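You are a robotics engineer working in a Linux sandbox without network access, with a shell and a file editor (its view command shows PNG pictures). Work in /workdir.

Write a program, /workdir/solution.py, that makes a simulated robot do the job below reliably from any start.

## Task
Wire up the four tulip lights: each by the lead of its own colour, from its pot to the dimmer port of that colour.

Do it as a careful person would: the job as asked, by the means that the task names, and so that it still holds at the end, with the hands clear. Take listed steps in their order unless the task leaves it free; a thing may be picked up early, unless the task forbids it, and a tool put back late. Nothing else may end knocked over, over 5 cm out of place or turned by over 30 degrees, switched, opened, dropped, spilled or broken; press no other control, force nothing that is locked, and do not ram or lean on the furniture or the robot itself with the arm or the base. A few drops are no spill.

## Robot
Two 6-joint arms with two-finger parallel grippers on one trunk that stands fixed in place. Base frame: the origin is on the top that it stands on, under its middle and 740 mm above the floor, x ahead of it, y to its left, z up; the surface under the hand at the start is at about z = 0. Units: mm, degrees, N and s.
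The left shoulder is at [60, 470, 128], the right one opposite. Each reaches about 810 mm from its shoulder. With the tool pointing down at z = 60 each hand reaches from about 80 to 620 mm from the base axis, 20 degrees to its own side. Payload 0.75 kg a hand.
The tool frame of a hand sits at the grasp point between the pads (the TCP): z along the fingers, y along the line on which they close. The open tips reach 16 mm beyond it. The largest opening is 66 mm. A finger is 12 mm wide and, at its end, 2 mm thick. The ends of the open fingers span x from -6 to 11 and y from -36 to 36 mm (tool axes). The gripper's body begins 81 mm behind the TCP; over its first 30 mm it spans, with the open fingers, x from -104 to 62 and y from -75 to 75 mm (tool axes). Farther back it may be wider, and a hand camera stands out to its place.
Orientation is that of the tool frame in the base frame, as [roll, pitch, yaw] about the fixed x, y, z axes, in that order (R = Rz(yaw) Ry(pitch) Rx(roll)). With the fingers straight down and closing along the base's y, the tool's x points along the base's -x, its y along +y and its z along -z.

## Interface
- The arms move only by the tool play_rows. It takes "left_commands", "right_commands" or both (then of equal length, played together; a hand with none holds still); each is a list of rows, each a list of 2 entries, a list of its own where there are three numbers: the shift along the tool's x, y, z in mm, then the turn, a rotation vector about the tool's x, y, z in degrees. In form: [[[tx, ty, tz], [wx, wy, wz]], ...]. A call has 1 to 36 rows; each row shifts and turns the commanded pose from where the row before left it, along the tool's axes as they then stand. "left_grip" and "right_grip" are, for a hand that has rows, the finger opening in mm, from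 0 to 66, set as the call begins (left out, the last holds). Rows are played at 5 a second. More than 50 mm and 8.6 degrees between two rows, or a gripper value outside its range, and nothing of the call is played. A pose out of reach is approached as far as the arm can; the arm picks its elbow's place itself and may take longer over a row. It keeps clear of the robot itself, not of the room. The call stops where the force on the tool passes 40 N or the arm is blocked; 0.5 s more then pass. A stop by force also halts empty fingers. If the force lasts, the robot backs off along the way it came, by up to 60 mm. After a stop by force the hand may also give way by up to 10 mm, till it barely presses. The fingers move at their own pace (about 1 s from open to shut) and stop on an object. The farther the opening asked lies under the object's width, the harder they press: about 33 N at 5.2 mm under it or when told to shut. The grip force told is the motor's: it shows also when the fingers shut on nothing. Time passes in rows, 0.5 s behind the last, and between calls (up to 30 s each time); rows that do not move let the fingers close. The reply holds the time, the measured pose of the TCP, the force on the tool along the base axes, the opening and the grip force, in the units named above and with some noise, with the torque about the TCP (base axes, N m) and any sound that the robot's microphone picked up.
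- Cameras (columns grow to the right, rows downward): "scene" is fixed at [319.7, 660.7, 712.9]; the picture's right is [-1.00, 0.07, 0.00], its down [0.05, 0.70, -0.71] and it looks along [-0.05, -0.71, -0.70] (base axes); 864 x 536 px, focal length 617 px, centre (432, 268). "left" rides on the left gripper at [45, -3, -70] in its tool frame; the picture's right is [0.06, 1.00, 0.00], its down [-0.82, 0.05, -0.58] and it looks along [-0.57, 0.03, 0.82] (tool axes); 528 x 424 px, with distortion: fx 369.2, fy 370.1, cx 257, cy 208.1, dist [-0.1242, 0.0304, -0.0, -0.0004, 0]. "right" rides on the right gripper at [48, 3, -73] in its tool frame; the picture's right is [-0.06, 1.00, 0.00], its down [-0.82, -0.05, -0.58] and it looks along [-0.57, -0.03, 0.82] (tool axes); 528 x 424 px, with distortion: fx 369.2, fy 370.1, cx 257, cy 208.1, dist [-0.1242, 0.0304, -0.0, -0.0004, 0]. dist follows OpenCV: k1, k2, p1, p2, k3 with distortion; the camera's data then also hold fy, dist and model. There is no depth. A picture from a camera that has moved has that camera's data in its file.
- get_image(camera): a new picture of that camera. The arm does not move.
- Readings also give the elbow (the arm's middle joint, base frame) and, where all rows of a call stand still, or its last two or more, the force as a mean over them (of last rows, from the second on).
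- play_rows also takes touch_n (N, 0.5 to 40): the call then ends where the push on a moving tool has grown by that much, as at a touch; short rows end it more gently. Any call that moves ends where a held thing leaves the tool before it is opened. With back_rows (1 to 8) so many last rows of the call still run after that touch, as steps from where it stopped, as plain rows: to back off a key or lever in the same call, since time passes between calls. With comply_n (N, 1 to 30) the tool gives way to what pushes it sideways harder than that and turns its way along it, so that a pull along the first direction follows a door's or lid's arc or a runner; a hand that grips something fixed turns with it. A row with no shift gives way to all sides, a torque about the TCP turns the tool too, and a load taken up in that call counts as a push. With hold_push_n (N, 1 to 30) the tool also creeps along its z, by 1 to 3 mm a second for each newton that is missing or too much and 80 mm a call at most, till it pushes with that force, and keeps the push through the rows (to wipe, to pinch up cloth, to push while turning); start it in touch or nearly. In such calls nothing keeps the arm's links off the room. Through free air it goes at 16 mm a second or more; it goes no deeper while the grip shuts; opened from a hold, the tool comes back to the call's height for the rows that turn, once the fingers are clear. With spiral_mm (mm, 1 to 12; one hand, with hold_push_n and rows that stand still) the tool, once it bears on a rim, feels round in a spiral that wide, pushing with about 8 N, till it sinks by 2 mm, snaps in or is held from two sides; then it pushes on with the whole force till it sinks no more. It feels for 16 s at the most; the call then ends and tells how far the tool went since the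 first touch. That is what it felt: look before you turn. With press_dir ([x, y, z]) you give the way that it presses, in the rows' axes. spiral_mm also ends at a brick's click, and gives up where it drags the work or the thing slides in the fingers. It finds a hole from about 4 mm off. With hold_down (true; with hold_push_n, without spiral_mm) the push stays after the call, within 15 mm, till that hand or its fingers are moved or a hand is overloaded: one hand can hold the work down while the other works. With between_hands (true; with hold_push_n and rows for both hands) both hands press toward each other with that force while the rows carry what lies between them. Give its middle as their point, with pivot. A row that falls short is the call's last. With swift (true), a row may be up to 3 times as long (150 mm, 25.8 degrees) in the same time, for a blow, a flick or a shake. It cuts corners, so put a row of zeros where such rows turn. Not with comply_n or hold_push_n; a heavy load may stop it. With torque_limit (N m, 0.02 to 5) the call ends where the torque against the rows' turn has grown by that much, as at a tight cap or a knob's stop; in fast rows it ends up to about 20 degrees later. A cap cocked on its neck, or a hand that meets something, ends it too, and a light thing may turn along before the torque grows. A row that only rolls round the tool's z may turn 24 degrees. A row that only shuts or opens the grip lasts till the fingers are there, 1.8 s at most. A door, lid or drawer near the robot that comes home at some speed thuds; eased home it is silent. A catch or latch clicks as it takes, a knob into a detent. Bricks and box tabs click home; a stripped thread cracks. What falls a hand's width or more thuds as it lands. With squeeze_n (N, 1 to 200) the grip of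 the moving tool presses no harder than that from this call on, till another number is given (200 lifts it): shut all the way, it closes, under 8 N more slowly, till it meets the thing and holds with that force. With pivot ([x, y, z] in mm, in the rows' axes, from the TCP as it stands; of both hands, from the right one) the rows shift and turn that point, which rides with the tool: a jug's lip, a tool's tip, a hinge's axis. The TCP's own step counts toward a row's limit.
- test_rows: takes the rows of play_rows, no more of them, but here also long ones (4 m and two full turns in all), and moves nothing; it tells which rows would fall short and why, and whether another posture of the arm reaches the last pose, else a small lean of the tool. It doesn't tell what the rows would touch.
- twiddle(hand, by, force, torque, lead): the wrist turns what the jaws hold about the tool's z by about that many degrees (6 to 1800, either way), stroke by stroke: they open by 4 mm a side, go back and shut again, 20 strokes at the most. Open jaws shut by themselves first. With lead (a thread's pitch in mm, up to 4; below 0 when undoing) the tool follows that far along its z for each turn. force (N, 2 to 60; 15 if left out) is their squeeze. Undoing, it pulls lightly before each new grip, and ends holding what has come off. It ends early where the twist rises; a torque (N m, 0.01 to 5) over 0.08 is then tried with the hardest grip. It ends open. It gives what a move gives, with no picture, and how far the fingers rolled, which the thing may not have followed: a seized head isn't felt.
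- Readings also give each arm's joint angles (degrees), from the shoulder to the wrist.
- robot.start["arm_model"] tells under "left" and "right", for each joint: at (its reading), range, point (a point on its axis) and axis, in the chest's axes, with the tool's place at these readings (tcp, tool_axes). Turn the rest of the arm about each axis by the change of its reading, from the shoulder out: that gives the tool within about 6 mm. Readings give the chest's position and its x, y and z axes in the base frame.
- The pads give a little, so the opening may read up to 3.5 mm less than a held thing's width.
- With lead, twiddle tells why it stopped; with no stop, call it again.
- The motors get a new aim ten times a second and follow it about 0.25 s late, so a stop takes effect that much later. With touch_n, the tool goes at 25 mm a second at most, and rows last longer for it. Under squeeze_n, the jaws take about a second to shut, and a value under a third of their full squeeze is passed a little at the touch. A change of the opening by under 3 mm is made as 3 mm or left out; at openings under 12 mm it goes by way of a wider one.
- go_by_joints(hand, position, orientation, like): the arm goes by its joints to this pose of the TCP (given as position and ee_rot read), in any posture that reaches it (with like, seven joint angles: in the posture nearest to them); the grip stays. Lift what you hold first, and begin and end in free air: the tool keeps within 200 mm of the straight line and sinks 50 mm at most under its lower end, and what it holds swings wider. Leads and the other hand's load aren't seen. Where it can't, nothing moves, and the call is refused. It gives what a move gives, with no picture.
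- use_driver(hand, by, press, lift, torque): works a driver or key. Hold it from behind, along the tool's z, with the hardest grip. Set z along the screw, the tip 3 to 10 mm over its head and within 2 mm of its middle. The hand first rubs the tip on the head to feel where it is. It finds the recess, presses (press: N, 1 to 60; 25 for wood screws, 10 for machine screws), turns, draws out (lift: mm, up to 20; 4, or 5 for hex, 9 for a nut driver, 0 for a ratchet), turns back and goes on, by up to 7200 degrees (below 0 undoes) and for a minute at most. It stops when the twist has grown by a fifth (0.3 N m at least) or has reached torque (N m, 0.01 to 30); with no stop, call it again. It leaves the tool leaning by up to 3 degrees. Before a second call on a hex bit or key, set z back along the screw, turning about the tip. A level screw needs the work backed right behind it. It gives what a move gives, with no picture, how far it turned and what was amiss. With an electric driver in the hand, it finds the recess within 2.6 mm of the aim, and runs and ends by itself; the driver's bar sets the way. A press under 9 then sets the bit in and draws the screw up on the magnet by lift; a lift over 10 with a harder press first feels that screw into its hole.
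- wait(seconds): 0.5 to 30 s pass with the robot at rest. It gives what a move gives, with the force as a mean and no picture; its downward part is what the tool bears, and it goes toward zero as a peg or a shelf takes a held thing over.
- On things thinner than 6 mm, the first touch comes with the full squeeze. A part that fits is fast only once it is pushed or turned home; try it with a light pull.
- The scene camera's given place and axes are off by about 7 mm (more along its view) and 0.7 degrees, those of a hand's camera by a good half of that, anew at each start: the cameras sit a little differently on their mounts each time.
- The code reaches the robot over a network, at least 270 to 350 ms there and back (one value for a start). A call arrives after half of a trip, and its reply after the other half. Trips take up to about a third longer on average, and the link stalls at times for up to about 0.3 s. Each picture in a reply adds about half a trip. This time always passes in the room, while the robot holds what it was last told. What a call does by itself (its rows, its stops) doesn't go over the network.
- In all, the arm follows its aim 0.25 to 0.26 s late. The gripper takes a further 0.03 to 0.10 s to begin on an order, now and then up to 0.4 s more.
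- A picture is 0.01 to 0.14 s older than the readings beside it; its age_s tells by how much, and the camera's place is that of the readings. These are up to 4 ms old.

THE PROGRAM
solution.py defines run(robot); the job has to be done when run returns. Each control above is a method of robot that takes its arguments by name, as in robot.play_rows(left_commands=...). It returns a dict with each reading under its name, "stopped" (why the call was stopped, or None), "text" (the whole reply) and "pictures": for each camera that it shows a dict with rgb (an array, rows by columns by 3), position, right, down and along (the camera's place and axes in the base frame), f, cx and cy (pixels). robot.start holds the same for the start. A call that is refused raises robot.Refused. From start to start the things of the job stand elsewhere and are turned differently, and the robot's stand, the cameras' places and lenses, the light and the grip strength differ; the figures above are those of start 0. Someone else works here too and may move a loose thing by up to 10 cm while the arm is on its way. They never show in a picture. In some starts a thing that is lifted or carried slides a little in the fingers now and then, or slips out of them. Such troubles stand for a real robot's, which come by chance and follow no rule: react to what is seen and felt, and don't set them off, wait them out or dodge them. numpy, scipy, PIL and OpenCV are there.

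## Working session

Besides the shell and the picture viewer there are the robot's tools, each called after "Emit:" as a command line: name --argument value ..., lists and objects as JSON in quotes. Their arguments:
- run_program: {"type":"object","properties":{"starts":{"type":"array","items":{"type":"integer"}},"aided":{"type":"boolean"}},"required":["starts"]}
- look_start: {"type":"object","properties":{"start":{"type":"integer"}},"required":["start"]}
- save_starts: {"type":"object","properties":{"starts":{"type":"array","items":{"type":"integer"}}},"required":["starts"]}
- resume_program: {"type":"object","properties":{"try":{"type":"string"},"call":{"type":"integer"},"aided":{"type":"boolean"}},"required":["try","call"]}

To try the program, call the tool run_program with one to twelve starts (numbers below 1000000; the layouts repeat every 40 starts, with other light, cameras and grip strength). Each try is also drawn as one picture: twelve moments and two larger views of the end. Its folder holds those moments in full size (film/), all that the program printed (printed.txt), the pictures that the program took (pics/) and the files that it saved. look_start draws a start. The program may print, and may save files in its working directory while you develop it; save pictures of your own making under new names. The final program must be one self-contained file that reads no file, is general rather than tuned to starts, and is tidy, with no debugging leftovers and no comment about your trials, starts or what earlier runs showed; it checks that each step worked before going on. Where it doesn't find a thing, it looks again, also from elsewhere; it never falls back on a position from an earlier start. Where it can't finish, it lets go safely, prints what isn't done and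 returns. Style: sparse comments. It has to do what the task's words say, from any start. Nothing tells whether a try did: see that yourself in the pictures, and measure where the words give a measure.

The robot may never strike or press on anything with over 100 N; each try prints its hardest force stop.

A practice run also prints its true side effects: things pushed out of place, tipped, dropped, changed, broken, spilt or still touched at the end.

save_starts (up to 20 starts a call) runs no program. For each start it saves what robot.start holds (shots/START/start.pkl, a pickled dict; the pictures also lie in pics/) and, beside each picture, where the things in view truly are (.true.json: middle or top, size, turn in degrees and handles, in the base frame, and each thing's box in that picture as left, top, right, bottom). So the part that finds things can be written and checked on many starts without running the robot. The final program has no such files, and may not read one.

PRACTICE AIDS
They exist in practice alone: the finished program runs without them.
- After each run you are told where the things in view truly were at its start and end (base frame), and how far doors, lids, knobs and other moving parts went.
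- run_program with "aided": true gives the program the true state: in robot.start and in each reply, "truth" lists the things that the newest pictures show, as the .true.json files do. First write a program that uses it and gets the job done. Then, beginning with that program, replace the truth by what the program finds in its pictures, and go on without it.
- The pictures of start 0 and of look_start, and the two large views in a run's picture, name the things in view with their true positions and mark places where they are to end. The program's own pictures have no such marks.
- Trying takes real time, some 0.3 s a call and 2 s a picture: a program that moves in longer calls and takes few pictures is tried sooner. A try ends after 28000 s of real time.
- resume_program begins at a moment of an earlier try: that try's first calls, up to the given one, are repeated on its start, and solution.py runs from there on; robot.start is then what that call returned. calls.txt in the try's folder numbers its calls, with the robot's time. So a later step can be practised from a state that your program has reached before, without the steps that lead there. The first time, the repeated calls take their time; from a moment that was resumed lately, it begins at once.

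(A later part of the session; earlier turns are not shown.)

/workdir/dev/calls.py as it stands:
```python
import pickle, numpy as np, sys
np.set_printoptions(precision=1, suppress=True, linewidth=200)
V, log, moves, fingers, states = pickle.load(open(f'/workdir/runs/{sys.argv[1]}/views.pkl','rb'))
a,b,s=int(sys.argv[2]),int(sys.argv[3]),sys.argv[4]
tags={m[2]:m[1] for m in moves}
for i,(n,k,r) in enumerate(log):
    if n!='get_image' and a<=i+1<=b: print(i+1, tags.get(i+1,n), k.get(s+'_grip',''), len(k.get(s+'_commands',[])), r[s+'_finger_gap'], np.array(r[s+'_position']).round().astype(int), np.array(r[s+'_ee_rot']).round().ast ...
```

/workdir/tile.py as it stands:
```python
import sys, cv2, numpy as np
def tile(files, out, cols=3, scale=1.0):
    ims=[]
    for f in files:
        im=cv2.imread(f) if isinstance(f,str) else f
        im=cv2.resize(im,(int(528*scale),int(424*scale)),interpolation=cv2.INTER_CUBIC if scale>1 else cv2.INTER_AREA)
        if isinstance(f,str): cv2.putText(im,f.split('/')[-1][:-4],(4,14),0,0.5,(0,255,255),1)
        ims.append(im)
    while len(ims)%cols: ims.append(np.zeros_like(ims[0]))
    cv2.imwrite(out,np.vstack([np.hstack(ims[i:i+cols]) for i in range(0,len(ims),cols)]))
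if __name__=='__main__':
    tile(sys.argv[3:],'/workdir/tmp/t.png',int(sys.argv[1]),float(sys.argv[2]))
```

Emit:
run_program --starts '[18,9,20,21,22,23,24,28]' --aided true

```text
start 18: the program ran to its end; ended at 679 s after 373 calls; force stops 0; side effects: none; picture: runs/031_start18/film.png
truly, at the start (base frame, mm): red lead middle [224.0, 192.0, 3.0]; red plug middle [338.0, 181.0, 7.0], turned -114.0 degrees; red plug middle [309.0, 115.0, 7.0], turned -114.0 degrees; white lead middle [183.0, -77.0, 3.0]; white plug middle [264.0, 4.0, 7.0], turned -63.0 degrees; white plug middle [297.0, -60.0, 7.0], turned -63.0 degrees; yellow lead middle [114.0, -121.0, 4.0]; yellow plug middle [210.0, -59.0, 7.0], turned -75.0 degrees; yellow plug middle [229.0, -128.0, 7.0], turned -75.0 degrees; blue lead middle [186.0, -259.0, 3.0]; blue plug middle [287.0, -205.0, 7.0], turned -80.0 degrees; blue plug middle [299.0, -275.0, 7.0], turned -80.0 degrees
truly, at the end (base frame, mm): red lead middle [240.0, 13.0, 20.0]; red plug middle [336.0, 130.0, 45.0], turned -90.0 degrees; red plug middle [336.0, -99.0, 45.0], turned -91.0 degrees; white lead middle [239.0, -77.0, 19.0]; white plug middle [336.0, 35.0, 44.0], turned -90.0 degrees; white plug middle [336.0, -183.0, 45.0], turned -90.0 degrees; yellow lead middle [238.0, -166.0, 21.0]; yellow plug middle [336.0, -57.0, 45.0], turned -90.0 degrees; yellow plug middle [336.0, -275.0, 45.0], turned -90.0 degrees; blue lead middle [241.0, -256.0, 20.0]; blue plug middle [336.0, -141.0, 45.0], turned -90.0 degrees; blue plug middle [336.0, -370.0, 45.0], turned -90.0 degrees
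home 8 grip 34.0 | d0 | c7 R F14 | c6 R F10 | c4 R F10 | c5 R F22 | c2 R F18 | c1 L F18 | c3 L lean-20 lean-20 F14 | c0 L F14 | inspect

start 9: the program ran to its end; ended at 758 s after 425 calls; force stops 0; side effects: none; picture: runs/031_start9/film.png
truly, at the start (base frame, mm): red lead middle [213.0, 255.0, 3.0]; red plug middle [326.0, 264.0, 7.0], turned -103.0 degrees; red plug middle [310.0, 194.0, 7.0], turned -103.0 degrees; white lead middle [210.0, 21.0, 3.0]; white plug middle [319.0, 57.0, 7.0], turned -90.0 degrees; white plug middle [319.0, -15.0, 7.0], turned -90.0 degrees; yellow lead middle [225.0, -51.0, 4.0]; yellow plug middle [340.0, -59.0, 7.0], turned -113.0 degrees; yellow plug middle [311.0, -126.0, 7.0], turned -113.0 degrees; blue lead middle [156.0, -183.0, 3.0]; blue plug middle [270.0, -176.0, 7.0], turned -105.0 degrees; blue plug middle [252.0, -245.0, 7.0], turned -105.0 degrees
truly, at the end (base frame, mm): red lead middle [293.0, 99.0, 25.0]; red plug middle [386.0, 230.0, 45.0], turned -89.0 degrees; red plug middle [386.0, 1.0, 45.0], turned -90.0 degrees; white lead middle [294.0, 47.0, 23.0]; white plug middle [386.0, 135.0, 45.0], turned -90.0 degrees; white plug middle [386.0, -83.0, 45.0], turned -91.0 degrees; yellow lead middle [292.0, -62.0, 20.0]; yellow plug middle [385.0, 43.0, 45.0], turned -89.0 degrees; yellow plug middle [386.0, -175.0, 45.0], turned -90.0 degrees; blue lead middle [290.0, -157.0, 19.0]; blue plug middle [386.0, -41.0, 45.0], turned -90.0 degrees; blue plug middle [386.0, -270.0, 45.0], turned -90.0 degrees
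home 8 grip 33.8 | c1 L F22 | c2 L F18 | d5 under144 !130:t of a white plug was missed search | d5 under147 | c0 L F22 | c7 R F3 | c4 R F22 | c3 L F10 | c5 under46 L gap12.9 lean-20 !336:pose is now the measured one search | c6 R F18 | c5 under15 moved | c5 under65 R35 nomouth F10 x5:-15.4 | inspect

start 20: the program ran to its end; ended at 624 s after 371 calls; force stops 0; side effects: none; picture: runs/031_start20/film.png
truly, at the start (base frame, mm): red lead middle [98.0, 160.0, 4.0]; red plug middle [206.0, 197.0, 7.0], turned -89.0 degrees; red plug middle [207.0, 126.0, 7.0], turned -90.0 degrees; white lead middle [194.0, 128.0, 3.0]; white plug middle [308.0, 143.0, 7.0], turned -101.0 degrees; white plug middle [294.0, 72.0, 7.0], turned -101.0 degrees; yellow lead middle [185.0, 7.0, 3.0]; yellow plug middle [299.0, 22.0, 7.0], turned -101.0 degrees; yellow plug middle [285.0, -49.0, 7.0], turned -101.0 degrees; blue lead middle [250.0, -181.0, 3.0]; blue plug middle [365.0, -179.0, 7.0], turned -108.0 degrees; blue plug middle [343.0, -248.0, 7.0], turned -108.0 degrees
truly, at the end (base frame, mm): red lead middle [290.0, 167.0, 20.0]; red plug middle [386.0, 280.0, 45.0], turned -90.0 degrees; red plug middle [386.0, 51.0, 45.0], turned -90.0 degrees; white lead middle [288.0, 76.0, 20.0]; white plug middle [386.0, 185.0, 45.0], turned -89.0 degrees; white plug middle [386.0, -33.0, 45.0], turned -90.0 degrees; yellow lead middle [288.0, -18.0, 20.0]; yellow plug middle [386.0, 93.0, 45.0], turned -90.0 degrees; yellow plug middle [386.0, -125.0, 45.0], turned -91.0 degrees; blue lead middle [290.0, -105.0, 21.0]; blue plug middle [386.0, 9.0, 45.0], turned -90.0 degrees; blue plug middle [386.0, -220.0, 45.0], turned -91.0 degrees
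home 8 grip 33.8 | c1 L F10 | c6 R F18 | c5 R F14FAILED F14 | c0 L F14 | c3 under33 L F26 | c2 L F22 | c7 R F14 | c4 R F18 | inspect

start 21: the program ran to its end; ended at 687 s after 389 calls; force stops 0; side effects: none; picture: runs/031_start21/film.png
truly, at the start (base frame, mm): red lead middle [206.0, 243.0, 2.0]; red plug middle [316.0, 264.0, 7.0], turned -91.0 degrees; red plug middle [315.0, 193.0, 7.0], turned -91.0 degrees; white lead middle [136.0, 155.0, 3.0]; white plug middle [247.0, 179.0, 7.0], turned -96.0 degrees; white plug middle [240.0, 108.0, 7.0], turned -96.0 degrees; yellow lead middle [154.0, -35.0, 3.0]; yellow plug middle [253.0, 22.0, 7.0], turned -78.0 degrees; yellow plug middle [267.0, -48.0, 7.0], turned -78.0 degrees; blue lead middle [98.0, -166.0, 3.0]; blue plug middle [202.0, -118.0, 7.0], turned -84.0 degrees; blue plug middle [210.0, -190.0, 7.0], turned -84.0 degrees
truly, at the end (base frame, mm): red lead middle [239.0, 168.0, 19.0]; red plug middle [336.0, 280.0, 45.0], turned -89.0 degrees; red plug middle [336.0, 51.0, 45.0], turned -90.0 degrees; white lead middle [238.0, 77.0, 21.0]; white plug middle [336.0, 185.0, 45.0], turned -89.0 degrees; white plug middle [336.0, -33.0, 45.0], turned -91.0 degrees; yellow lead middle [239.0, -21.0, 20.0]; yellow plug middle [336.0, 93.0, 45.0], turned -90.0 degrees; yellow plug middle [336.0, -125.0, 45.0], turned -90.0 degrees; blue lead middle [240.0, -104.0, 21.0]; blue plug middle [336.0, 9.0, 45.0], turned -90.0 degrees; blue plug middle [336.0, -220.0, 45.0], turned -91.0 degrees
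home 8 grip 31.8 | c3 L F14 | c1 L nomouth F18 | c7 R F14 | c4 R F18 | c6 R F18 | c5 L F14FAILED F30 | c0 under11 L gap12.9 F6 | c2 under10 L F26 | inspect

start 22: the program ran to its end; ended at 610 s after 355 calls; force stops 0; side effects: none; picture: runs/031_start22/film.png
truly, at the start (base frame, mm): red lead middle [307.0, 170.0, 3.0]; red plug middle [403.0, 231.0, 7.0], turned -76.0 degrees; red plug middle [421.0, 162.0, 7.0], turned -76.0 degrees; white lead middle [264.0, -20.0, 3.0]; white plug middle [373.0, 17.0, 7.0], turned -89.0 degrees; white plug middle [374.0, -55.0, 7.0], turned -89.0 degrees; yellow lead middle [301.0, -145.0, 3.0]; yellow plug middle [415.0, -142.0, 7.0], turned -107.0 degrees; yellow plug middle [394.0, -211.0, 7.0], turned -107.0 degrees; blue lead middle [304.0, -269.0, 3.0]; blue plug middle [417.0, -288.0, 7.0], turned -118.0 degrees; blue plug middle [383.0, -351.0, 7.0], turned -118.0 degrees
truly, at the end (base frame, mm): red lead middle [339.0, 63.0, 21.0]; red plug middle [436.0, 180.0, 45.0], turned -90.0 degrees; red plug middle [435.0, -49.0, 45.0], turned -91.0 degrees; white lead middle [339.0, -22.0, 19.0]; white plug middle [436.0, 85.0, 45.0], turned -90.0 degrees; white plug middle [436.0, -133.0, 45.0], turned -91.0 degrees; yellow lead middle [339.0, -118.0, 20.0]; yellow plug middle [436.0, -7.0, 45.0], turned -90.0 degrees; yellow plug middle [436.0, -225.0, 45.0], turned -90.0 degrees; blue lead middle [340.0, -206.0, 21.0]; blue plug middle [436.0, -91.0, 45.0], turned -90.0 degrees; blue plug middle [436.0, -320.0, 45.0], turned -90.0 degrees
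home 8 grip 34.0 | c1 L F10 | c6 R F10 | c2 R F14 | c5 R F10 | c3 L lean-20 F30 | c0 L F14 | c7 R F26 | c4 R F18 | inspect

start 23: the program ran to its end; ended at 633 s after 367 calls; force stops 0; side effects: none; picture: runs/031_start23/film.png
truly, at the start (base frame, mm): red lead middle [194.0, 249.0, 3.0]; red plug middle [302.0, 284.0, 7.0], turned -90.0 degrees; red plug middle [302.0, 212.0, 7.0], turned -90.0 degrees; white lead middle [161.0, 50.0, 3.0]; white plug middle [259.0, 111.0, 7.0], turned -76.0 degrees; white plug middle [276.0, 41.0, 7.0], turned -76.0 degrees; yellow lead middle [204.0, -82.0, 3.0]; yellow plug middle [305.0, -28.0, 7.0], turned -80.0 degrees; yellow plug middle [317.0, -99.0, 7.0], turned -80.0 degrees; blue lead middle [156.0, -169.0, 4.0]; blue plug middle [269.0, -171.0, 7.0], turned -110.0 degrees; blue plug middle [248.0, -240.0, 7.0], turned -108.0 degrees
truly, at the end (base frame, mm): red lead middle [289.0, 165.0, 21.0]; red plug middle [386.0, 280.0, 45.0], turned -90.0 degrees; red plug middle [386.0, 51.0, 45.0], turned -90.0 degrees; white lead middle [289.0, 76.0, 19.0]; white plug middle [386.0, 185.0, 45.0], turned -90.0 degrees; white plug middle [386.0, -33.0, 45.0], turned -90.0 degrees; yellow lead middle [288.0, -16.0, 19.0]; yellow plug middle [385.0, 93.0, 45.0], turned -89.0 degrees; yellow plug middle [386.0, -125.0, 45.0], turned -91.0 degrees; blue lead middle [290.0, -105.0, 21.0]; blue plug middle [386.0, 9.0, 45.0], turned -90.0 degrees; blue plug middle [386.0, -220.0, 45.0], turned -91.0 degrees
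home 8 grip 33.7 | c1 L F18 search | c2 L F26 | c5 under11 L lean-10 F18 | c6 R F6 | c0 L nomouth F18 | c3 L F22 | c7 R F10 | c4 R F34 | inspect

start 24: the program ran to its end; ended at 608 s after 359 calls; force stops 5, the hardest at 50 N; side effects: none; picture: runs/031_start24/film.png
truly, at the start (base frame, mm): red lead middle [192.0, 227.0, 3.0]; red plug middle [306.0, 216.0, 7.0], turned -114.0 degrees; red plug middle [277.0, 150.0, 7.0], turned -114.0 degrees; white lead middle [256.0, 88.0, 3.0]; white plug middle [360.0, 143.0, 7.0], turned -85.0 degrees; white plug middle [367.0, 72.0, 7.0], turned -85.0 degrees; yellow lead middle [316.0, -84.0, 3.0]; yellow plug middle [426.0, -52.0, 7.0], turned -92.0 degrees; yellow plug middle [424.0, -124.0, 7.0], turned -92.0 degrees; blue lead middle [252.0, -292.0, 3.0]; blue plug middle [333.0, -211.0, 7.0], turned -63.0 degrees; blue plug middle [365.0, -275.0, 7.0], turned -63.0 degrees
truly, at the end (base frame, mm): red lead middle [340.0, 116.0, 21.0]; red plug middle [436.0, 230.0, 45.0], turned -90.0 degrees; red plug middle [436.0, 1.0, 45.0], turned -90.0 degrees; white lead middle [339.0, 21.0, 20.0]; white plug middle [436.0, 135.0, 45.0], turned -89.0 degrees; white plug middle [436.0, -83.0, 45.0], turned -90.0 degrees; yellow lead middle [339.0, -67.0, 19.0]; yellow plug middle [436.0, 43.0, 45.0], turned -90.0 degrees; yellow plug middle [436.0, -175.0, 45.0], turned -90.0 degrees; blue lead middle [340.0, -156.0, 22.0]; blue plug middle [436.0, -41.0, 45.0], turned -90.0 degrees; blue plug middle [435.0, -270.0, 46.0], turned -90.0 degrees
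home 8 grip 33.7 | c1 L F14 | c6 R F26 | c2 R lean20 F18 | c5 R35 F18 | c0 L F14 | c3 L F22 | c7 R24 F38 | c4 R F22 | inspect

start 28: the program ran to its end; ended at 626 s after 346 calls; force stops 0; side effects: none; picture: runs/031_start28/film.png
truly, at the start (base frame, mm): red lead middle [222.0, 110.0, 3.0]; red plug middle [329.0, 151.0, 7.0], turned -87.0 degrees; red plug middle [332.0, 79.0, 7.0], turned -87.0 degrees; white lead middle [165.0, 4.0, 3.0]; white plug middle [279.0, 16.0, 7.0], turned -102.0 degrees; white plug middle [264.0, -54.0, 7.0], turned -102.0 degrees; yellow lead middle [264.0, -57.0, 3.0]; yellow plug middle [352.0, 15.0, 7.0], turned -69.0 degrees; yellow plug middle [378.0, -52.0, 7.0], turned -69.0 degrees; blue lead middle [268.0, -367.0, 3.0]; blue plug middle [341.0, -279.0, 7.0], turned -58.0 degrees; blue plug middle [379.0, -340.0, 7.0], turned -58.0 degrees
truly, at the end (base frame, mm): red lead middle [290.0, 63.0, 21.0]; red plug middle [386.0, 180.0, 45.0], turned -89.0 degrees; red plug middle [386.0, -49.0, 45.0], turned -90.0 degrees; white lead middle [289.0, -27.0, 18.0]; white plug middle [386.0, 85.0, 45.0], turned -89.0 degrees; white plug middle [386.0, -133.0, 45.0], turned -90.0 degrees; yellow lead middle [289.0, -116.0, 20.0]; yellow plug middle [386.0, -7.0, 45.0], turned -90.0 degrees; yellow plug middle [386.0, -225.0, 45.0], turned -90.0 degrees; blue lead middle [290.0, -205.0, 20.0]; blue plug middle [386.0, -91.0, 45.0], turned -90.0 degrees; blue plug middle [386.0, -320.0, 45.0], turned -90.0 degrees
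home 8 grip 33.7 | c5 under3 R F22 | c6 R F10 | c2 R F30 | c3 L lean-10 F22 | c1 L F22 | c0 L F14 | c7 R nomouth F14 | c4 R F10 | inspect
```

Emit:
run_program --starts '[30,31,32,34,36,37,38,39,12,27]' --aided true

```text
start 30: the program ran to its end; ended at 655 s after 386 calls; force stops 1, the hardest at 40 N; side effects: none; picture: runs/032_start30/film.png
truly, at the start (base frame, mm): red lead middle [184.0, 157.0, 3.0]; red plug middle [295.0, 186.0, 7.0], turned -94.0 degrees; red plug middle [290.0, 114.0, 7.0], turned -94.0 degrees; white lead middle [289.0, 7.0, 3.0]; white plug middle [381.0, 75.0, 7.0], turned -71.0 degrees; white plug middle [404.0, 7.0, 7.0], turned -71.0 degrees; yellow lead middle [304.0, -139.0, 3.0]; yellow plug middle [418.0, -129.0, 7.0], turned -103.0 degrees; yellow plug middle [402.0, -199.0, 7.0], turned -103.0 degrees; blue lead middle [306.0, -344.0, 3.0]; blue plug middle [408.0, -292.0, 7.0], turned -81.0 degrees; blue plug middle [419.0, -363.0, 7.0], turned -81.0 degrees
truly, at the end (base frame, mm): red lead middle [340.0, 65.0, 21.0]; red plug middle [436.0, 180.0, 45.0], turned -90.0 degrees; red plug middle [436.0, -49.0, 45.0], turned -90.0 degrees; white lead middle [339.0, -23.0, 19.0]; white plug middle [436.0, 85.0, 45.0], turned -90.0 degrees; white plug middle [436.0, -133.0, 45.0], turned -90.0 degrees; yellow lead middle [338.0, -119.0, 20.0]; yellow plug middle [436.0, -7.0, 45.0], turned -89.0 degrees; yellow plug middle [436.0, -225.0, 45.0], turned -90.0 degrees; blue lead middle [340.0, -204.0, 20.0]; blue plug middle [436.0, -91.0, 45.0], turned -90.0 degrees; blue plug middle [436.0, -320.0, 45.0], turned -90.0 degrees
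home 8 grip 33.8 | c1 L F14 | c6 R F14 | shift5 R25 lay | c2 R F18 | c5 R F14 | c0 L F10 | c3 L lean-20 F22 | c4 R F30 | c7 R35 nomouth F14 | inspect

start 31: the program ran to its end; ended at 776 s after 437 calls; force stops 0; side effects: none; picture: runs/032_start31/film.png
truly, at the start (base frame, mm): red lead middle [231.0, 152.0, 5.0]; red plug middle [278.0, 246.0, 7.0], turned -49.0 degrees; red plug middle [350.0, 199.0, 7.0], turned -61.0 degrees; white lead middle [218.0, 128.0, 4.0]; white plug middle [329.0, 113.0, 7.0], turned -118.0 degrees; white plug middle [303.0, 45.0, 7.0], turned -119.0 degrees; yellow lead middle [280.0, 67.0, 3.0]; yellow plug middle [391.0, 42.0, 7.0], turned -121.0 degrees; yellow plug middle [355.0, -20.0, 7.0], turned -121.0 degrees; blue lead middle [309.0, -138.0, 3.0]; blue plug middle [424.0, -141.0, 7.0], turned -110.0 degrees; blue plug middle [399.0, -208.0, 7.0], turned -110.0 degrees
truly, at the end (base frame, mm): red lead middle [340.0, 163.0, 20.0]; red plug middle [436.0, 280.0, 45.0], turned -90.0 degrees; red plug middle [436.0, 51.0, 45.0], turned -90.0 degrees; white lead middle [338.0, 79.0, 20.0]; white plug middle [436.0, 185.0, 45.0], turned -89.0 degrees; white plug middle [436.0, -33.0, 45.0], turned -91.0 degrees; yellow lead middle [339.0, -21.0, 19.0]; yellow plug middle [436.0, 93.0, 45.0], turned -90.0 degrees; yellow plug middle [435.0, -125.0, 44.0], turned -91.0 degrees; blue lead middle [339.0, -106.0, 22.0]; blue plug middle [436.0, 9.0, 45.0], turned -90.0 degrees; blue plug middle [436.0, -220.0, 45.0], turned -90.0 degrees
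home 8 grip 33.9 search | shift3 L25 lay | c4 R F10 | shift5 L25 lay | c6 R F14 | c7 R F22bottomed | c2 L35 F26 | c3 L F14 | c1 L F22 | c5 R F22 | c0 moved | c0 L F10 | inspect

start 32: the program ran to its end; ended at 669 s after 388 calls; force stops 0; side effects: none; picture: runs/032_start32/film.png
truly, at the start (base frame, mm): red lead middle [199.0, 189.0, 4.0]; red plug middle [286.0, 264.0, 7.0], turned -67.0 degrees; red plug middle [313.0, 197.0, 7.0], turned -68.0 degrees; white lead middle [252.0, 127.0, 3.0]; white plug middle [364.0, 104.0, 7.0], turned -119.0 degrees; white plug middle [329.0, 41.0, 7.0], turned -119.0 degrees; yellow lead middle [218.0, -82.0, 4.0]; yellow plug middle [333.0, -63.0, 7.0], turned -98.0 degrees; yellow plug middle [319.0, -133.0, 7.0], turned -98.0 degrees; blue lead middle [225.0, -191.0, 3.0]; blue plug middle [337.0, -214.0, 7.0], turned -118.0 degrees; blue plug middle [302.0, -276.0, 7.0], turned -120.0 degrees
truly, at the end (base frame, mm): red lead middle [290.0, 115.0, 20.0]; red plug middle [386.0, 230.0, 45.0], turned -90.0 degrees; red plug middle [386.0, 1.0, 45.0], turned -90.0 degrees; white lead middle [289.0, 26.0, 19.0]; white plug middle [386.0, 135.0, 45.0], turned -90.0 degrees; white plug middle [385.0, -83.0, 45.0], turned -91.0 degrees; yellow lead middle [289.0, -69.0, 19.0]; yellow plug middle [386.0, 43.0, 45.0], turned -90.0 degrees; yellow plug middle [386.0, -175.0, 45.0], turned -90.0 degrees; blue lead middle [290.0, -156.0, 22.0]; blue plug middle [386.0, -41.0, 45.0], turned -90.0 degrees; blue plug middle [386.0, -270.0, 45.0], turned -90.0 degrees
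home 8 grip 33.7 | c1 L F18 | c5 L lean-20 F34 | c6 R F14 | c2 under10 L F14 | c0 L F18 | c3 L F22 | c7 R F18 | c4 R F22 | inspect

start 34: the program ran to its end; ended at 897 s after 497 calls; force stops 0; side effects: none; picture: runs/032_start34/film.png
truly, at the start (base frame, mm): red lead middle [210.0, 157.0, 3.0]; red plug middle [304.0, 222.0, 7.0], turned -73.0 degrees; red plug middle [324.0, 153.0, 7.0], turned -73.0 degrees; white lead middle [217.0, -48.0, 4.0]; white plug middle [284.0, 39.0, 7.0], turned -61.0 degrees; white plug middle [334.0, -22.0, 7.0], turned -58.0 degrees; yellow lead middle [201.0, -80.0, 3.0]; yellow plug middle [318.0, -86.0, 7.0], turned -103.0 degrees; yellow plug middle [290.0, -143.0, 7.0], turned -107.0 degrees; blue lead middle [252.0, -358.0, 3.0]; blue plug middle [360.0, -321.0, 7.0], turned -89.0 degrees; blue plug middle [361.0, -393.0, 7.0], turned -89.0 degrees
truly, at the end (base frame, mm): red lead middle [289.0, 67.0, 20.0]; red plug middle [386.0, 180.0, 45.0], turned -89.0 degrees; red plug middle [386.0, -49.0, 45.0], turned -90.0 degrees; white lead middle [289.0, -22.0, 16.0]; white plug middle [386.0, 85.0, 45.0], turned -89.0 degrees; white plug middle [385.0, -133.0, 44.0], turned -90.0 degrees; yellow lead middle [290.0, -130.0, 19.0]; yellow plug middle [386.0, -7.0, 45.0], turned -90.0 degrees; yellow plug middle [386.0, -225.0, 45.0], turned -90.0 degrees; blue lead middle [317.0, -159.0, 36.0]; blue plug middle [385.0, -90.0, 45.0], turned -92.0 degrees; blue plug middle [385.0, -319.0, 45.0], turned -93.0 degrees
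home 8 grip 33.6 | c1 L !47:g has shifted in the fingers lay | c6 R F18 | c0 L F10 | c5 R F22 | c2 under146 R35 !190:not sit right in the fingers search | c3 L lean-10 F26 | c4 R F10 | c7 R35 F6 | c1 L F30 | c2 under166 R35 !391:a yellow plug was missed search | d2 under168 !410: of a yellow plug was missed search | d2 under289 !426:id not get where it was sent search | d2 under170 | c2 under71 moved | c2 under49 R F18 | inspect x5:-15.2

start 36: the program ran to its end; ended at 593 s after 355 calls; force stops 0; side effects: none; picture: runs/032_start36/film.png
truly, at the start (base frame, mm): red lead middle [175.0, 195.0, 4.0]; red plug middle [291.0, 206.0, 7.0], turned -101.0 degrees; red plug middle [272.0, 138.0, 7.0], turned -103.0 degrees; white lead middle [177.0, 91.0, 3.0]; white plug middle [290.0, 73.0, 7.0], turned -115.0 degrees; white plug middle [258.0, 9.0, 7.0], turned -117.0 degrees; yellow lead middle [189.0, -61.0, 3.0]; yellow plug middle [302.0, -42.0, 7.0], turned -98.0 degrees; yellow plug middle [290.0, -112.0, 7.0], turned -101.0 degrees; blue lead middle [158.0, -166.0, 4.0]; blue plug middle [272.0, -174.0, 7.0], turned -113.0 degrees; blue plug middle [247.0, -242.0, 7.0], turned -114.0 degrees
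truly, at the end (base frame, mm): red lead middle [290.0, 117.0, 21.0]; red plug middle [386.0, 230.0, 45.0], turned -90.0 degrees; red plug middle [385.0, 1.0, 45.0], turned -91.0 degrees; white lead middle [288.0, 26.0, 20.0]; white plug middle [386.0, 135.0, 45.0], turned -90.0 degrees; white plug middle [386.0, -83.0, 45.0], turned -90.0 degrees; yellow lead middle [289.0, -61.0, 20.0]; yellow plug middle [386.0, 43.0, 45.0], turned -90.0 degrees; yellow plug middle [386.0, -175.0, 45.0], turned -90.0 degrees; blue lead middle [290.0, -155.0, 20.0]; blue plug middle [386.0, -41.0, 45.0], turned -90.0 degrees; blue plug middle [386.0, -270.0, 45.0], turned -91.0 degrees
home 8 grip 33.8 | c0 L F22 | c3 L F22 | c1 L F14 | c5 R F10 | c2 L F14 | c7 R F22 | c4 R F14 | c6 R F22 | inspect

start 37: the program ran to its end; ended at 681 s after 398 calls; force stops 0; side effects: none; picture: runs/032_start37/film.png
truly, at the start (base frame, mm): red lead middle [142.0, 228.0, 3.0]; red plug middle [255.0, 247.0, 7.0], turned -98.0 degrees; red plug middle [244.0, 176.0, 7.0], turned -99.0 degrees; white lead middle [237.0, 138.0, 3.0]; white plug middle [346.0, 174.0, 7.0], turned -90.0 degrees; white plug middle [346.0, 103.0, 7.0], turned -90.0 degrees; yellow lead middle [260.0, -57.0, 3.0]; yellow plug middle [341.0, 24.0, 7.0], turned -63.0 degrees; yellow plug middle [373.0, -40.0, 7.0], turned -63.0 degrees; blue lead middle [149.0, -230.0, 3.0]; blue plug middle [252.0, -178.0, 7.0], turned -82.0 degrees; blue plug middle [262.0, -249.0, 7.0], turned -82.0 degrees
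truly, at the end (base frame, mm): red lead middle [289.0, 116.0, 21.0]; red plug middle [386.0, 230.0, 45.0], turned -90.0 degrees; red plug middle [386.0, 1.0, 45.0], turned -90.0 degrees; white lead middle [288.0, 28.0, 19.0]; white plug middle [385.0, 135.0, 44.0], turned -89.0 degrees; white plug middle [386.0, -83.0, 45.0], turned -91.0 degrees; yellow lead middle [289.0, -68.0, 20.0]; yellow plug middle [386.0, 43.0, 45.0], turned -90.0 degrees; yellow plug middle [386.0, -175.0, 45.0], turned -90.0 degrees; blue lead middle [290.0, -156.0, 20.0]; blue plug middle [386.0, -41.0, 45.0], turned -90.0 degrees; blue plug middle [386.0, -270.0, 45.0], turned -90.0 degrees
home 8 grip 29.8 | c1 L F14 x1:-15.0 | shift4 R25 lay | c6 R F22 | c5 L lean-20 F18 | c0 L F18 | c7 R F22 | c4 R F22 | c2 R lean10 F30 | c3 under44 L F26 | inspect x1:-14.8

start 38: the program ran to its end; ended at 681 s after 393 calls; force stops 0; side effects: none; picture: runs/032_start38/film.png
truly, at the start (base frame, mm): red lead middle [101.0, 161.0, 3.0]; red plug middle [214.0, 182.0, 7.0], turned -98.0 degrees; red plug middle [204.0, 111.0, 7.0], turned -98.0 degrees; white lead middle [211.0, 76.0, 3.0]; white plug middle [321.0, 106.0, 7.0], turned -93.0 degrees; white plug middle [317.0, 34.0, 7.0], turned -93.0 degrees; yellow lead middle [182.0, -64.0, 3.0]; yellow plug middle [284.0, -13.0, 7.0], turned -82.0 degrees; yellow plug middle [294.0, -84.0, 7.0], turned -82.0 degrees; blue lead middle [248.0, -194.0, 3.0]; blue plug middle [354.0, -150.0, 7.0], turned -86.0 degrees; blue plug middle [359.0, -221.0, 7.0], turned -86.0 degrees
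truly, at the end (base frame, mm): red lead middle [289.0, 167.0, 21.0]; red plug middle [386.0, 280.0, 45.0], turned -90.0 degrees; red plug middle [386.0, 51.0, 45.0], turned -89.0 degrees; white lead middle [288.0, 77.0, 18.0]; white plug middle [385.0, 185.0, 45.0], turned -89.0 degrees; white plug middle [386.0, -33.0, 45.0], turned -91.0 degrees; yellow lead middle [289.0, -20.0, 18.0]; yellow plug middle [386.0, 93.0, 45.0], turned -89.0 degrees; yellow plug middle [386.0, -125.0, 45.0], turned -91.0 degrees; blue lead middle [290.0, -106.0, 20.0]; blue plug middle [386.0, 9.0, 45.0], turned -90.0 degrees; blue plug middle [386.0, -220.0, 45.0], turned -91.0 degrees
home 8 grip 33.8 | c1 L F3 | c6 R F18 | c2 L F18 | c5 R F14 | c0 L F26 | c3 under103 L F22 | c7 R F22 | c4 under3 R F14 | inspect

start 39: the program ran to its end; ended at 649 s after 375 calls; force stops 0; side effects: none; picture: runs/032_start39/film.png
truly, at the start (base frame, mm): red lead middle [193.0, 226.0, 3.0]; red plug middle [305.0, 204.0, 7.0], turned -119.0 degrees; red plug middle [270.0, 141.0, 7.0], turned -119.0 degrees; white lead middle [248.0, 64.0, 3.0]; white plug middle [353.0, 109.0, 7.0], turned -85.0 degrees; white plug middle [360.0, 38.0, 7.0], turned -85.0 degrees; yellow lead middle [201.0, -164.0, 3.0]; yellow plug middle [297.0, -154.0, 7.0], turned -87.0 degrees; yellow plug middle [301.0, -225.0, 7.0], turned -87.0 degrees; blue lead middle [112.0, -202.0, 3.0]; blue plug middle [217.0, -155.0, 7.0], turned -84.0 degrees; blue plug middle [224.0, -227.0, 7.0], turned -84.0 degrees
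truly, at the end (base frame, mm): red lead middle [289.0, 67.0, 22.0]; red plug middle [386.0, 180.0, 45.0], turned -90.0 degrees; red plug middle [385.0, -48.0, 45.0], turned -93.0 degrees; white lead middle [289.0, -19.0, 19.0]; white plug middle [386.0, 85.0, 45.0], turned -90.0 degrees; white plug middle [386.0, -132.0, 45.0], turned -91.0 degrees; yellow lead middle [292.0, -109.0, 20.0]; yellow plug middle [386.0, -7.0, 45.0], turned -90.0 degrees; yellow plug middle [386.0, -225.0, 45.0], turned -90.0 degrees; blue lead middle [290.0, -207.0, 19.0]; blue plug middle [386.0, -91.0, 45.0], turned -90.0 degrees; blue plug middle [386.0, -320.0, 45.0], turned -90.0 degrees
home 8 grip 33.8 | c1 L F30 | c5 R F10 | c6 R nomouth F18 | c2 under3 R F18 | c0 L F18 | c3 L lean-10 F22 | c7 R F10 | c4 under68 R F22 | inspect

start 12: the program ran to its end; ended at 637 s after 354 calls; force stops 1, the hardest at 40 N; side effects: none; picture: runs/032_start12/film.png
truly, at the start (base frame, mm): red lead middle [212.0, 216.0, 4.0]; red plug middle [280.0, 309.0, 7.0], turned -55.0 degrees; red plug middle [321.0, 250.0, 7.0], turned -55.0 degrees; white lead middle [197.0, 136.0, 4.0]; white plug middle [307.0, 157.0, 7.0], turned -99.0 degrees; white plug middle [302.0, 85.0, 7.0], turned -97.0 degrees; yellow lead middle [184.0, 96.0, 3.0]; yellow plug middle [296.0, 121.0, 7.0], turned -94.0 degrees; yellow plug middle [288.0, 50.0, 7.0], turned -96.0 degrees; blue lead middle [94.0, -198.0, 3.0]; blue plug middle [203.0, -164.0, 7.0], turned -91.0 degrees; blue plug middle [202.0, -236.0, 7.0], turned -91.0 degrees
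truly, at the end (base frame, mm): red lead middle [261.0, 131.0, 30.0]; red plug middle [336.0, 280.0, 45.0], turned -89.0 degrees; red plug middle [335.0, 51.0, 45.0], turned -89.0 degrees; white lead middle [273.0, 93.0, 36.0]; white plug middle [335.0, 185.0, 45.0], turned -89.0 degrees; white plug middle [336.0, -33.0, 45.0], turned -90.0 degrees; yellow lead middle [240.0, -20.0, 17.0]; yellow plug middle [336.0, 93.0, 45.0], turned -89.0 degrees; yellow plug middle [336.0, -125.0, 45.0], turned -91.0 degrees; blue lead middle [240.0, -104.0, 22.0]; blue plug middle [336.0, 10.0, 45.0], turned -91.0 degrees; blue plug middle [336.0, -220.0, 45.0], turned -91.0 degrees
home 8 grip 33.8 | c6 R F10 | c3 L F6 | c1 L F22 x1:-14.9 | c5 L F18 | c2 L24 F18 | c0 L F3 | c7 R F22 | c4 R F26 | inspect x3:-14.7

start 27: the program ran to its end; ended at 592 s after 359 calls; force stops 0; side effects: none; picture: runs/032_start27/film.png
truly, at the start (base frame, mm): red lead middle [142.0, 129.0, 3.0]; red plug middle [246.0, 177.0, 7.0], turned -83.0 degrees; red plug middle [254.0, 106.0, 7.0], turned -83.0 degrees; white lead middle [117.0, -95.0, 3.0]; white plug middle [222.0, -51.0, 7.0], turned -86.0 degrees; white plug middle [228.0, -122.0, 7.0], turned -86.0 degrees; yellow lead middle [208.0, -188.0, 4.0]; yellow plug middle [325.0, -199.0, 7.0], turned -116.0 degrees; yellow plug middle [294.0, -263.0, 7.0], turned -116.0 degrees; blue lead middle [78.0, -252.0, 3.0]; blue plug middle [188.0, -218.0, 7.0], turned -91.0 degrees; blue plug middle [186.0, -290.0, 7.0], turned -91.0 degrees
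truly, at the end (base frame, mm): red lead middle [239.0, 16.0, 21.0]; red plug middle [336.0, 130.0, 45.0], turned -89.0 degrees; red plug middle [336.0, -99.0, 45.0], turned -90.0 degrees; white lead middle [239.0, -72.0, 20.0]; white plug middle [336.0, 35.0, 45.0], turned -90.0 degrees; white plug middle [336.0, -183.0, 45.0], turned -91.0 degrees; yellow lead middle [243.0, -183.0, 22.0]; yellow plug middle [335.0, -58.0, 44.0], turned -88.0 degrees; yellow plug middle [336.0, -275.0, 45.0], turned -90.0 degrees; blue lead middle [242.0, -247.0, 19.0]; blue plug middle [336.0, -141.0, 45.0], turned -90.0 degrees; blue plug middle [336.0, -369.0, 45.0], turned -91.0 degrees
home 8 grip 33.8 | c1 L F26 | c6 R F10 | c0 L F14 | c7 R F3 x7:-14.7 | c4 under21 R F14 | c2 R F22 | c5 under8 R gap13.2 F26 | c3 R F18 | inspect
```

```bash
cd /workdir; for R in 031_start20 031_start21; do grep -B14 -A8 'pushed False' runs/$R/log.txt | cut -c1-140; echo; done
```

```text
[125 v30]   mouth 5 [ 0.12 -0.49]
[125 v30]   held [ 0.  -0.1 -3.2] 30.0 gap 12.5 | white [-42.8 -61.4  44.2] h0.1 r-0.1 s0.89 T[-7.4  2.7 -1.3] h0 r0
[127 v30]   approach [-0.4  0.2 -0.4]
[128 v31]   held [ 0.2 -0.1 -3.4] 30.0 gap 12.5 | white [-26.1 -62.4  44.2] h0.2 r0.0 s0.92 T[-8.1  2.8 -2.3] h0 r0
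[129 v31]   push adv 0.0 F 0.0 lift 0.0 at [-23.1 -61.2  42. ] [ -8. -16.   1.] 
[130 v31]   push adv 1.1 F 0.0 lift 0.0 at [-21.7 -60.9  41.7] [ -8. -16.  -0.] 
[131 v31]   push adv 2.5 F 0.0 lift 0.0 at [-20.6 -60.9  41.8] [-10. -18.  -1.] 
[132 v31]   push adv 3.7 F 0.0 lift 0.0 at [-20.6 -60.8  41.9] [-11. -18.  -0.] 
[133 v31]   push adv 3.7 F 3.0 lift 0.0 at [-20.6 -60.8  41.9] [ -8. -11.   3.] 
[134 v31]   push adv 3.7 F 6.0 lift 0.0 at [-20.6 -60.7  41.8] [ -8. -10.   5.] 
[135 v31]   push adv 3.7 F 10.0 lift 0.0 at [-20.5 -60.6  41.8] [-12. -12.   4.] 
[136 v32]   held [ 0.1 -0.1 -3.3] 29.9 gap 12.5 | white [-22.3 -60.8  44.6] h-0.3 r-0.2 s0.93 T[-7.9  3.2 -2.6] h0 r0
[137 v32]   push adv 3.8 F 14.0 lift -0.1 at [-20.4 -60.5  41.9] [-11.  -1.   6.] 
[138 v33]   held [ 0.1 -0.1 -3.4] 29.8 gap 12.5 | white [-22.2 -60.8  44.6] h-0.4 r-0.1 s0.93 T[-8.   3.2 -2.7] h0 r0
[139 v33] pushed False
[140 v34]   held [ 0.2 -0.1 -3.4] 29.9 gap 12.5 | white [-22.8 -60.5  44.8] h-0.5 r-0.3 s0.94 T[-7.3  2.8 -1.8] h0 r0
[142 v35]   mouth 5 [0.41 0.06]
[142 v35]   held [ 0.1 -0.1 -3.3] 29.8 gap 12.5 | white [-42.1 -62.3  47.9] h-0.3 r0.5 s0.90 T[-8.2  2.7 -2.1] h0 r0
[143 v35]   approach [-0.3  0.2 -0.3]
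[144 v36]   held [ 0.1 -0.1 -3.4] 29.8 gap 12.5 | white [-26.7 -62.3  44.7] h0.1 r-0.1 s0.92 T[-7.6  2.6 -1.9] h0 r0
[145 v36]   push adv 0.0 F 0.0 lift 0.0 at [-22.4 -61.6  42.8] [ -9. -16.  -1.] 
[146 v36]   push adv 2.4 F 0.0 lift 0.0 at [-20.4 -62.5  42.7] [-10. -17.   1.] 
[147 v36]   push adv 4.5 F 0.0 lift 0.0 at [-19.  -62.5  42.6] [-10. -16.   1.] 

[249 v63]   held [ 0.4  0.2 -5.4] 30.9 gap 12.5 | white [-109.    76.     8.5] h-2.8 r-0.7 s0.83 T[-4.7  1.5  1. ] h-3 r0
[253 v64]   mouth 5 [-0.22  0.23]
[253 v64]   held [ 0.3  0.2 -5.3] 31.0 gap 12.5 | white [-43.1 -62.8  39.6] h-1.1 r0.0 s0.88 T[-4.7  1.2  2. ] h-1 r1
[256 v64]   approach [-0.   0.1 -0.1]
[257 v65]   held [ 0.4  0.2 -5.4] 31.0 gap 12.5 | white [-25.9 -63.5  44.9] h-0.8 r-0.1 s0.90 T[-4.9  1.9  1.7] h-1 r1
[258 v65]   push adv 0.0 F 0.0 lift 0.0 at [-21.  -64.5  40.5] [-6. 18.  1.] 
[259 v65]   push adv 1.8 F 0.0 lift 0.0 at [-19.9 -64.2  40.2] [-8. 19.  2.] 
[260 v65]   push adv 2.9 F 0.0 lift 0.0 at [-19.9 -64.3  40.1] [-8. 18.  2.] 
[261 v65]   push adv 2.9 F 3.0 lift 0.0 at [-19.8 -64.3  40.3] [-6. 12.  2.] 
[262 v65]   push adv 3.0 F 6.0 lift 0.0 at [-19.8 -64.4  40.3] [-9. 20.  2.] 
[263 v65]   push adv 3.0 F 10.0 lift 0.0 at [-19.8 -64.5  40.2] [-8.  5.  7.] 
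[264 v66]   held [ 0.4  0.2 -5.3] 31.0 gap 12.5 | white [-22.5 -64.6  44.6] h-0.2 r-0.2 s0.87 T[-5.3  1.9  2. ] h0 r1
[265 v66]   push adv 3.0 F 14.0 lift -0.1 at [-19.7 -64.6  40.1] [-7. -8.  7.] 
[266 v67]   held [ 0.4  0.2 -5.4] 30.7 gap 12.5 | white [-22.6 -64.5  44.3] h-0.1 r0.0 s0.89 T[-5.2  1.9  2.3] h0 r1
[267 v67] pushed False
[268 v68]   held [ 0.4  0.2 -5.4] 30.0 gap 12.5 | white [-22.6 -63.4  44.3] h0.6 r1.0 s0.87 T[-5.2  1.8  2.2] h1 r2
[270 v69]   mouth 5 [0.06 0.02]
[270 v69]   held [ 0.4  0.2 -5.4] 29.8 gap 12.5 | white [-43.9 -63.1  40.7] h0.1 r0.1 s0.89 T[-4.9  1.5  1.8] h0 r1
[271 v69]   approach [-0.  -0.2 -0.1]
[272 v70]   held [ 0.4  0.2 -5.5] 29.9 gap 12.5 | white [-26.1 -63.2  44.6] h0.5 r-0.1 s0.89 T[-4.7  1.5  1.9] h1 r1
[273 v70]   push adv 0.0 F 0.0 lift 0.0 at [-20.7 -63.4  40.6] [-6. 17. -0.] 
[274 v70]   push adv 2.3 F 0.0 lift 0.0 at [-20.7 -63.5  40.6] [-2. -2.  6.] 
[275 v70]   push adv 2.3 F 3.0 lift 0.0 at [-20.4 -63.5  40.7] [-3.  5.  5.] 
```

```bash
cd /workdir && R=runs/032_start34; grep -E '===|STOPPED|examined|  gap|lay |>>.*stopped' $R/log.txt | cut -c1-140 | grep -vE "gap 12.[3-7]"; sed -n '/=== connect 1/,/recover/p' $R/log.txt | head -14 | cut -c1-150;  ls $R | grep -E 'examine|survey|take' | tr '\n' ' ' | sed 's/look_at_//g; s/.jpg//g'
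```

```text
[31 v11] === connect 1 white [-117.4  106.7    8.9] h33.3 r-10.1 s0.72  0.0
[34 v12] examined white [-115.4  109.2    7. ] h29.0 r-0.3 s0.84 T[12.6  0.9 -0.8] h29 r0
[47 v13] connect STOPPED a white plug has shifted in the fingers
[48 v13] lay white [-110.  100.    7.] h29.0 r0.0 s0.00 
[54 v13] === connect 6 yellow [-108.7  -72.5    6.9] h-16.8 r-1.0 s0.93  0.0
[57 v14] examined yellow [-108.7  -72.4    6.7] h-17.2 r-0.2 s0.93 T[-11.7  -1.9  -3.4] h-17 r0
[97 v22] === connect 0 red [-95.2 291.3   6.9] h18.4 r-1.4 s0.88  0.0
[100 v23] examined red [-95.5 292.    6.8] h16.8 r-0.1 s0.94 T[12.5  1.1 -0.9] h17 r0
[134 v29] === connect 5 white [-65.   48.1   6.9] h30.9 r-1.0 s0.86  0.0
[137 v30] examined white [-63.3  48.4   6.9] h38.6 r-0.1 s0.85 T[-11.4  -2.4  -4.9] h39 r0
[179 v40] === connect 2 yellow [-35.9 -46.9   6.9] h38.8 r-0.8 s0.81  146.1442032396254
[181 v41] examined yellow [-39.  -48.2   8.9] h35.8 r-7.8 s0.69 T[-11.   -1.8  -4.8] h36 r-7
[190 v42] connect STOPPED a yellow plug does not sit right in the fingers
[195 v43] === connect 3 red [-73.8 223.1   6.9] h19.9 r-1.1 s0.94  0.0
[198 v44] examined red [-74.2 222.2   6.8] h20.6 r-0.1 s0.94 T[11.9  1.6 -1.4] h21 r0
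[237 v54] === connect 4 blue [ -39.1 -250.9    6.9] h0.1 r-0.4 s0.88  0.0
[240 v55] examined blue [ -38.8 -251.1    6.9] h0.8 r0.3 s0.94 T[-12.   -1.6  -4.9] h1 r0
[291 v65] === connect 7 blue [ -38.  -322.7    6.9] h0.1 r0.0 s0.52  0.0
[293 v66] examined blue [ -40.3 -299.     6.7] h-58.7 r-0.3 s0.91 T[-11.5  -1.8  -4.8] h-59 r0
[326 v72] === connect 1 white [-112.1  101.3    6.9] h45.7 r-0.3 s0.83  0.1924517617678111
[329 v73] examined white [-112.1  100.2    7. ] h45.8 r-0.4 s0.80 T[11.9  1.7 -1.8] h46 r0
[373 v84] === connect 2 yellow [-31.6 -47.3   6.9] h28.9 r-0.7 s0.59  165.6902331415721
[380 v87] examined yellow [-28.2 -46.3   7. ] h11.1 r-2.3 s0.94 T[-12.6  -2.6  -4.4] h12 r-4
[391 v87]   gap 0.0
[391 v87] connect STOPPED a yellow plug was missed
[398 v89] === drag 2 yellow [-28.8 -80.3   6.9] h-28.4 r-0.7 s0.88  167.84099672546785
[400 v90] examined yellow [-28.3 -80.9   6.8] h-28.6 r-0.8 s0.91 T[-12.6  -1.   -5.2] h-29 r-1
[410 v90]   gap 1.7
[410 v90] drag STOPPED the boot of a yellow plug was missed
[415 v91] === drag 2 yellow [-21.5 -71.7   6.9] h-26.8 r-0.8 s0.89  289.074435175315
[417 v92] examined yellow [-20.3 -73.    6.9] h-25.4 r-1.0 s0.70 T[-13.5  -0.9  -4.3] h-26 r-3
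[424 v92]   gap 5.8
[426 v92] drag STOPPED the hand did not get where it was sent
[431 v93] === drag 2 yellow [-36.3 -65.8   6.8] h-30.5 r-1.5 s0.81  169.61217384969993
[437 v96] examined yellow [-40.6 -67.2   8.9] h-18.9 r-9.1 s0.93 T[-12.2  -1.7  -5.4] h-17 r-9
[444 v96]   gap 4.8
[447 v96] === connect 2 yellow [-95.  -59.    8.9] h-18.9 r0.0 s0.00  71.03010740966346
[449 v97] examined None
[449 v97] === connect 2 yellow [-67.7 -71.3   6.7] h-30.2 r-2.7 s0.88  49.498885776082275
[451 v98] examined yellow [-68.3 -71.3   6.7] h-30.2 r-2.7 s0.89 T[-13.6  -0.6  -4.1] h-30 r-4
[486 v105] === inspect
[497 v109] END home 8 grip 33.6 | c1 L !47:g has shifted in the fingers lay | c6 R F18 | c0 L F10 | c5 R F22 | c2 under146 R35 !190:not sit 
[31 v11] === connect 1 white [-117.4  106.7    8.9] h33.3 r-10.1 s0.72  0.0
[34 v12]   holes 0:[-0.8  0.7] 1:[-0.6  0.7]
[34 v12]   plugs r[-75. 223.]18 0.92 | w[-115.  109.]29 0.84
[34 v12] examined white [-115.4  109.2    7. ] h29.0 r-0.3 s0.84 T[12.6  0.9 -0.8] h29 r0
[34 v12] pick left Held(colour='white', middle=array([ 0.85,  0.  , -4.53]), tilt=30)
[40 v12]   approach [ 1.2 -0.4  0. ]
[45 v12]   gap 12.5
[46 v13]   held [-0.8  0.3  0.1] 29.7 gap 12.5 | white [-112.8  105.1    6.8] h29.8 r-0.1 s0.76 T[13.   1.  -0.6] h30 r0
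[47 v13] connect STOPPED a white plug has shifted in the fingers
[47 v13] recover
[326 v72] === connect 1 white [-112.1  101.3    6.9] h45.7 r-0.3 s0.83  0.1924517617678111
[329 v73]   holes 1:[0.1 0.3]
[329 v73]   plugs w[-112.  100.]46 0.80
[329 v73] examined white [-112.1  100.2    7. ] h45.8 r-0.4 s0.80 T[11.9  1.7 -1.8] h46 r0
v012_examine v013_feel_take v014_examine v015_feel_take v022_survey v023_examine v024_feel_take v029_survey v030_examine v031_feel_take v040_survey v041_examine v042_feel_take v044_examine v045_feel_take v054_survey v055_examine v056_feel_take v065_survey v066_examine v067_feel_take v072_survey v073_examine v074_feel_take v084_survey v085_examine v086_examine v087_examine v090_examine v092_examine v094_examine v095_examine v096_examine v097_examine v098_examine v099_feel_take 
```

```bash
cd /workdir && R=runs/032_start34; python3 tile.py 4 .75 $R/v013_* $R/v022_* $R/v029_* $R/v030_* $R/v040_* $R/v041_* $R/v042_* $R/v055_* $R/v065_* $R/v087_* $R/v090_* $R/v108_*; python3 dev/calls.py 032_start34 38 46 left | cut -c1-120
```

```text
38 follow  6 1.2 [260  16  36] [-178   31 -156] [ 0 -4  4] [ 78  37  78 -32  73 113] 
39 follow  6 1.2 [260  16  36] [-178   31 -156] [ 2 -7  2] [ 78  37  78 -32  73 113] 
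40 follow  6 1.2 [262  14  39] [-178   31 -156] [ 0 -8  3] [ 78  37  77 -32  73 113] 
41 grip 22.0 2 22.1 [262  14  36] [-178   31 -156] [ 1 -9  1] [ 78  37  78 -32  73 113] 
42 follow  5 22.1 [269  17  24] [-177   31 -156] [ 0 -2  6] [ 77  37  80 -33  70 114] 
43 follow  2 22.1 [271  20  22] [-177   31 -156] [-2  6  2] [ 77  37  80 -33  70 114] 
44 follow  1 22.1 [270  15  23] [-177   30 -156] [-4 13  2] [ 77  38  79 -33  70 114] 
45 grip 0 2 12.5 [269  14  23] [-177   30 -156] [ 0 -1  4] [ 77  38  79 -33  70 113] 
```

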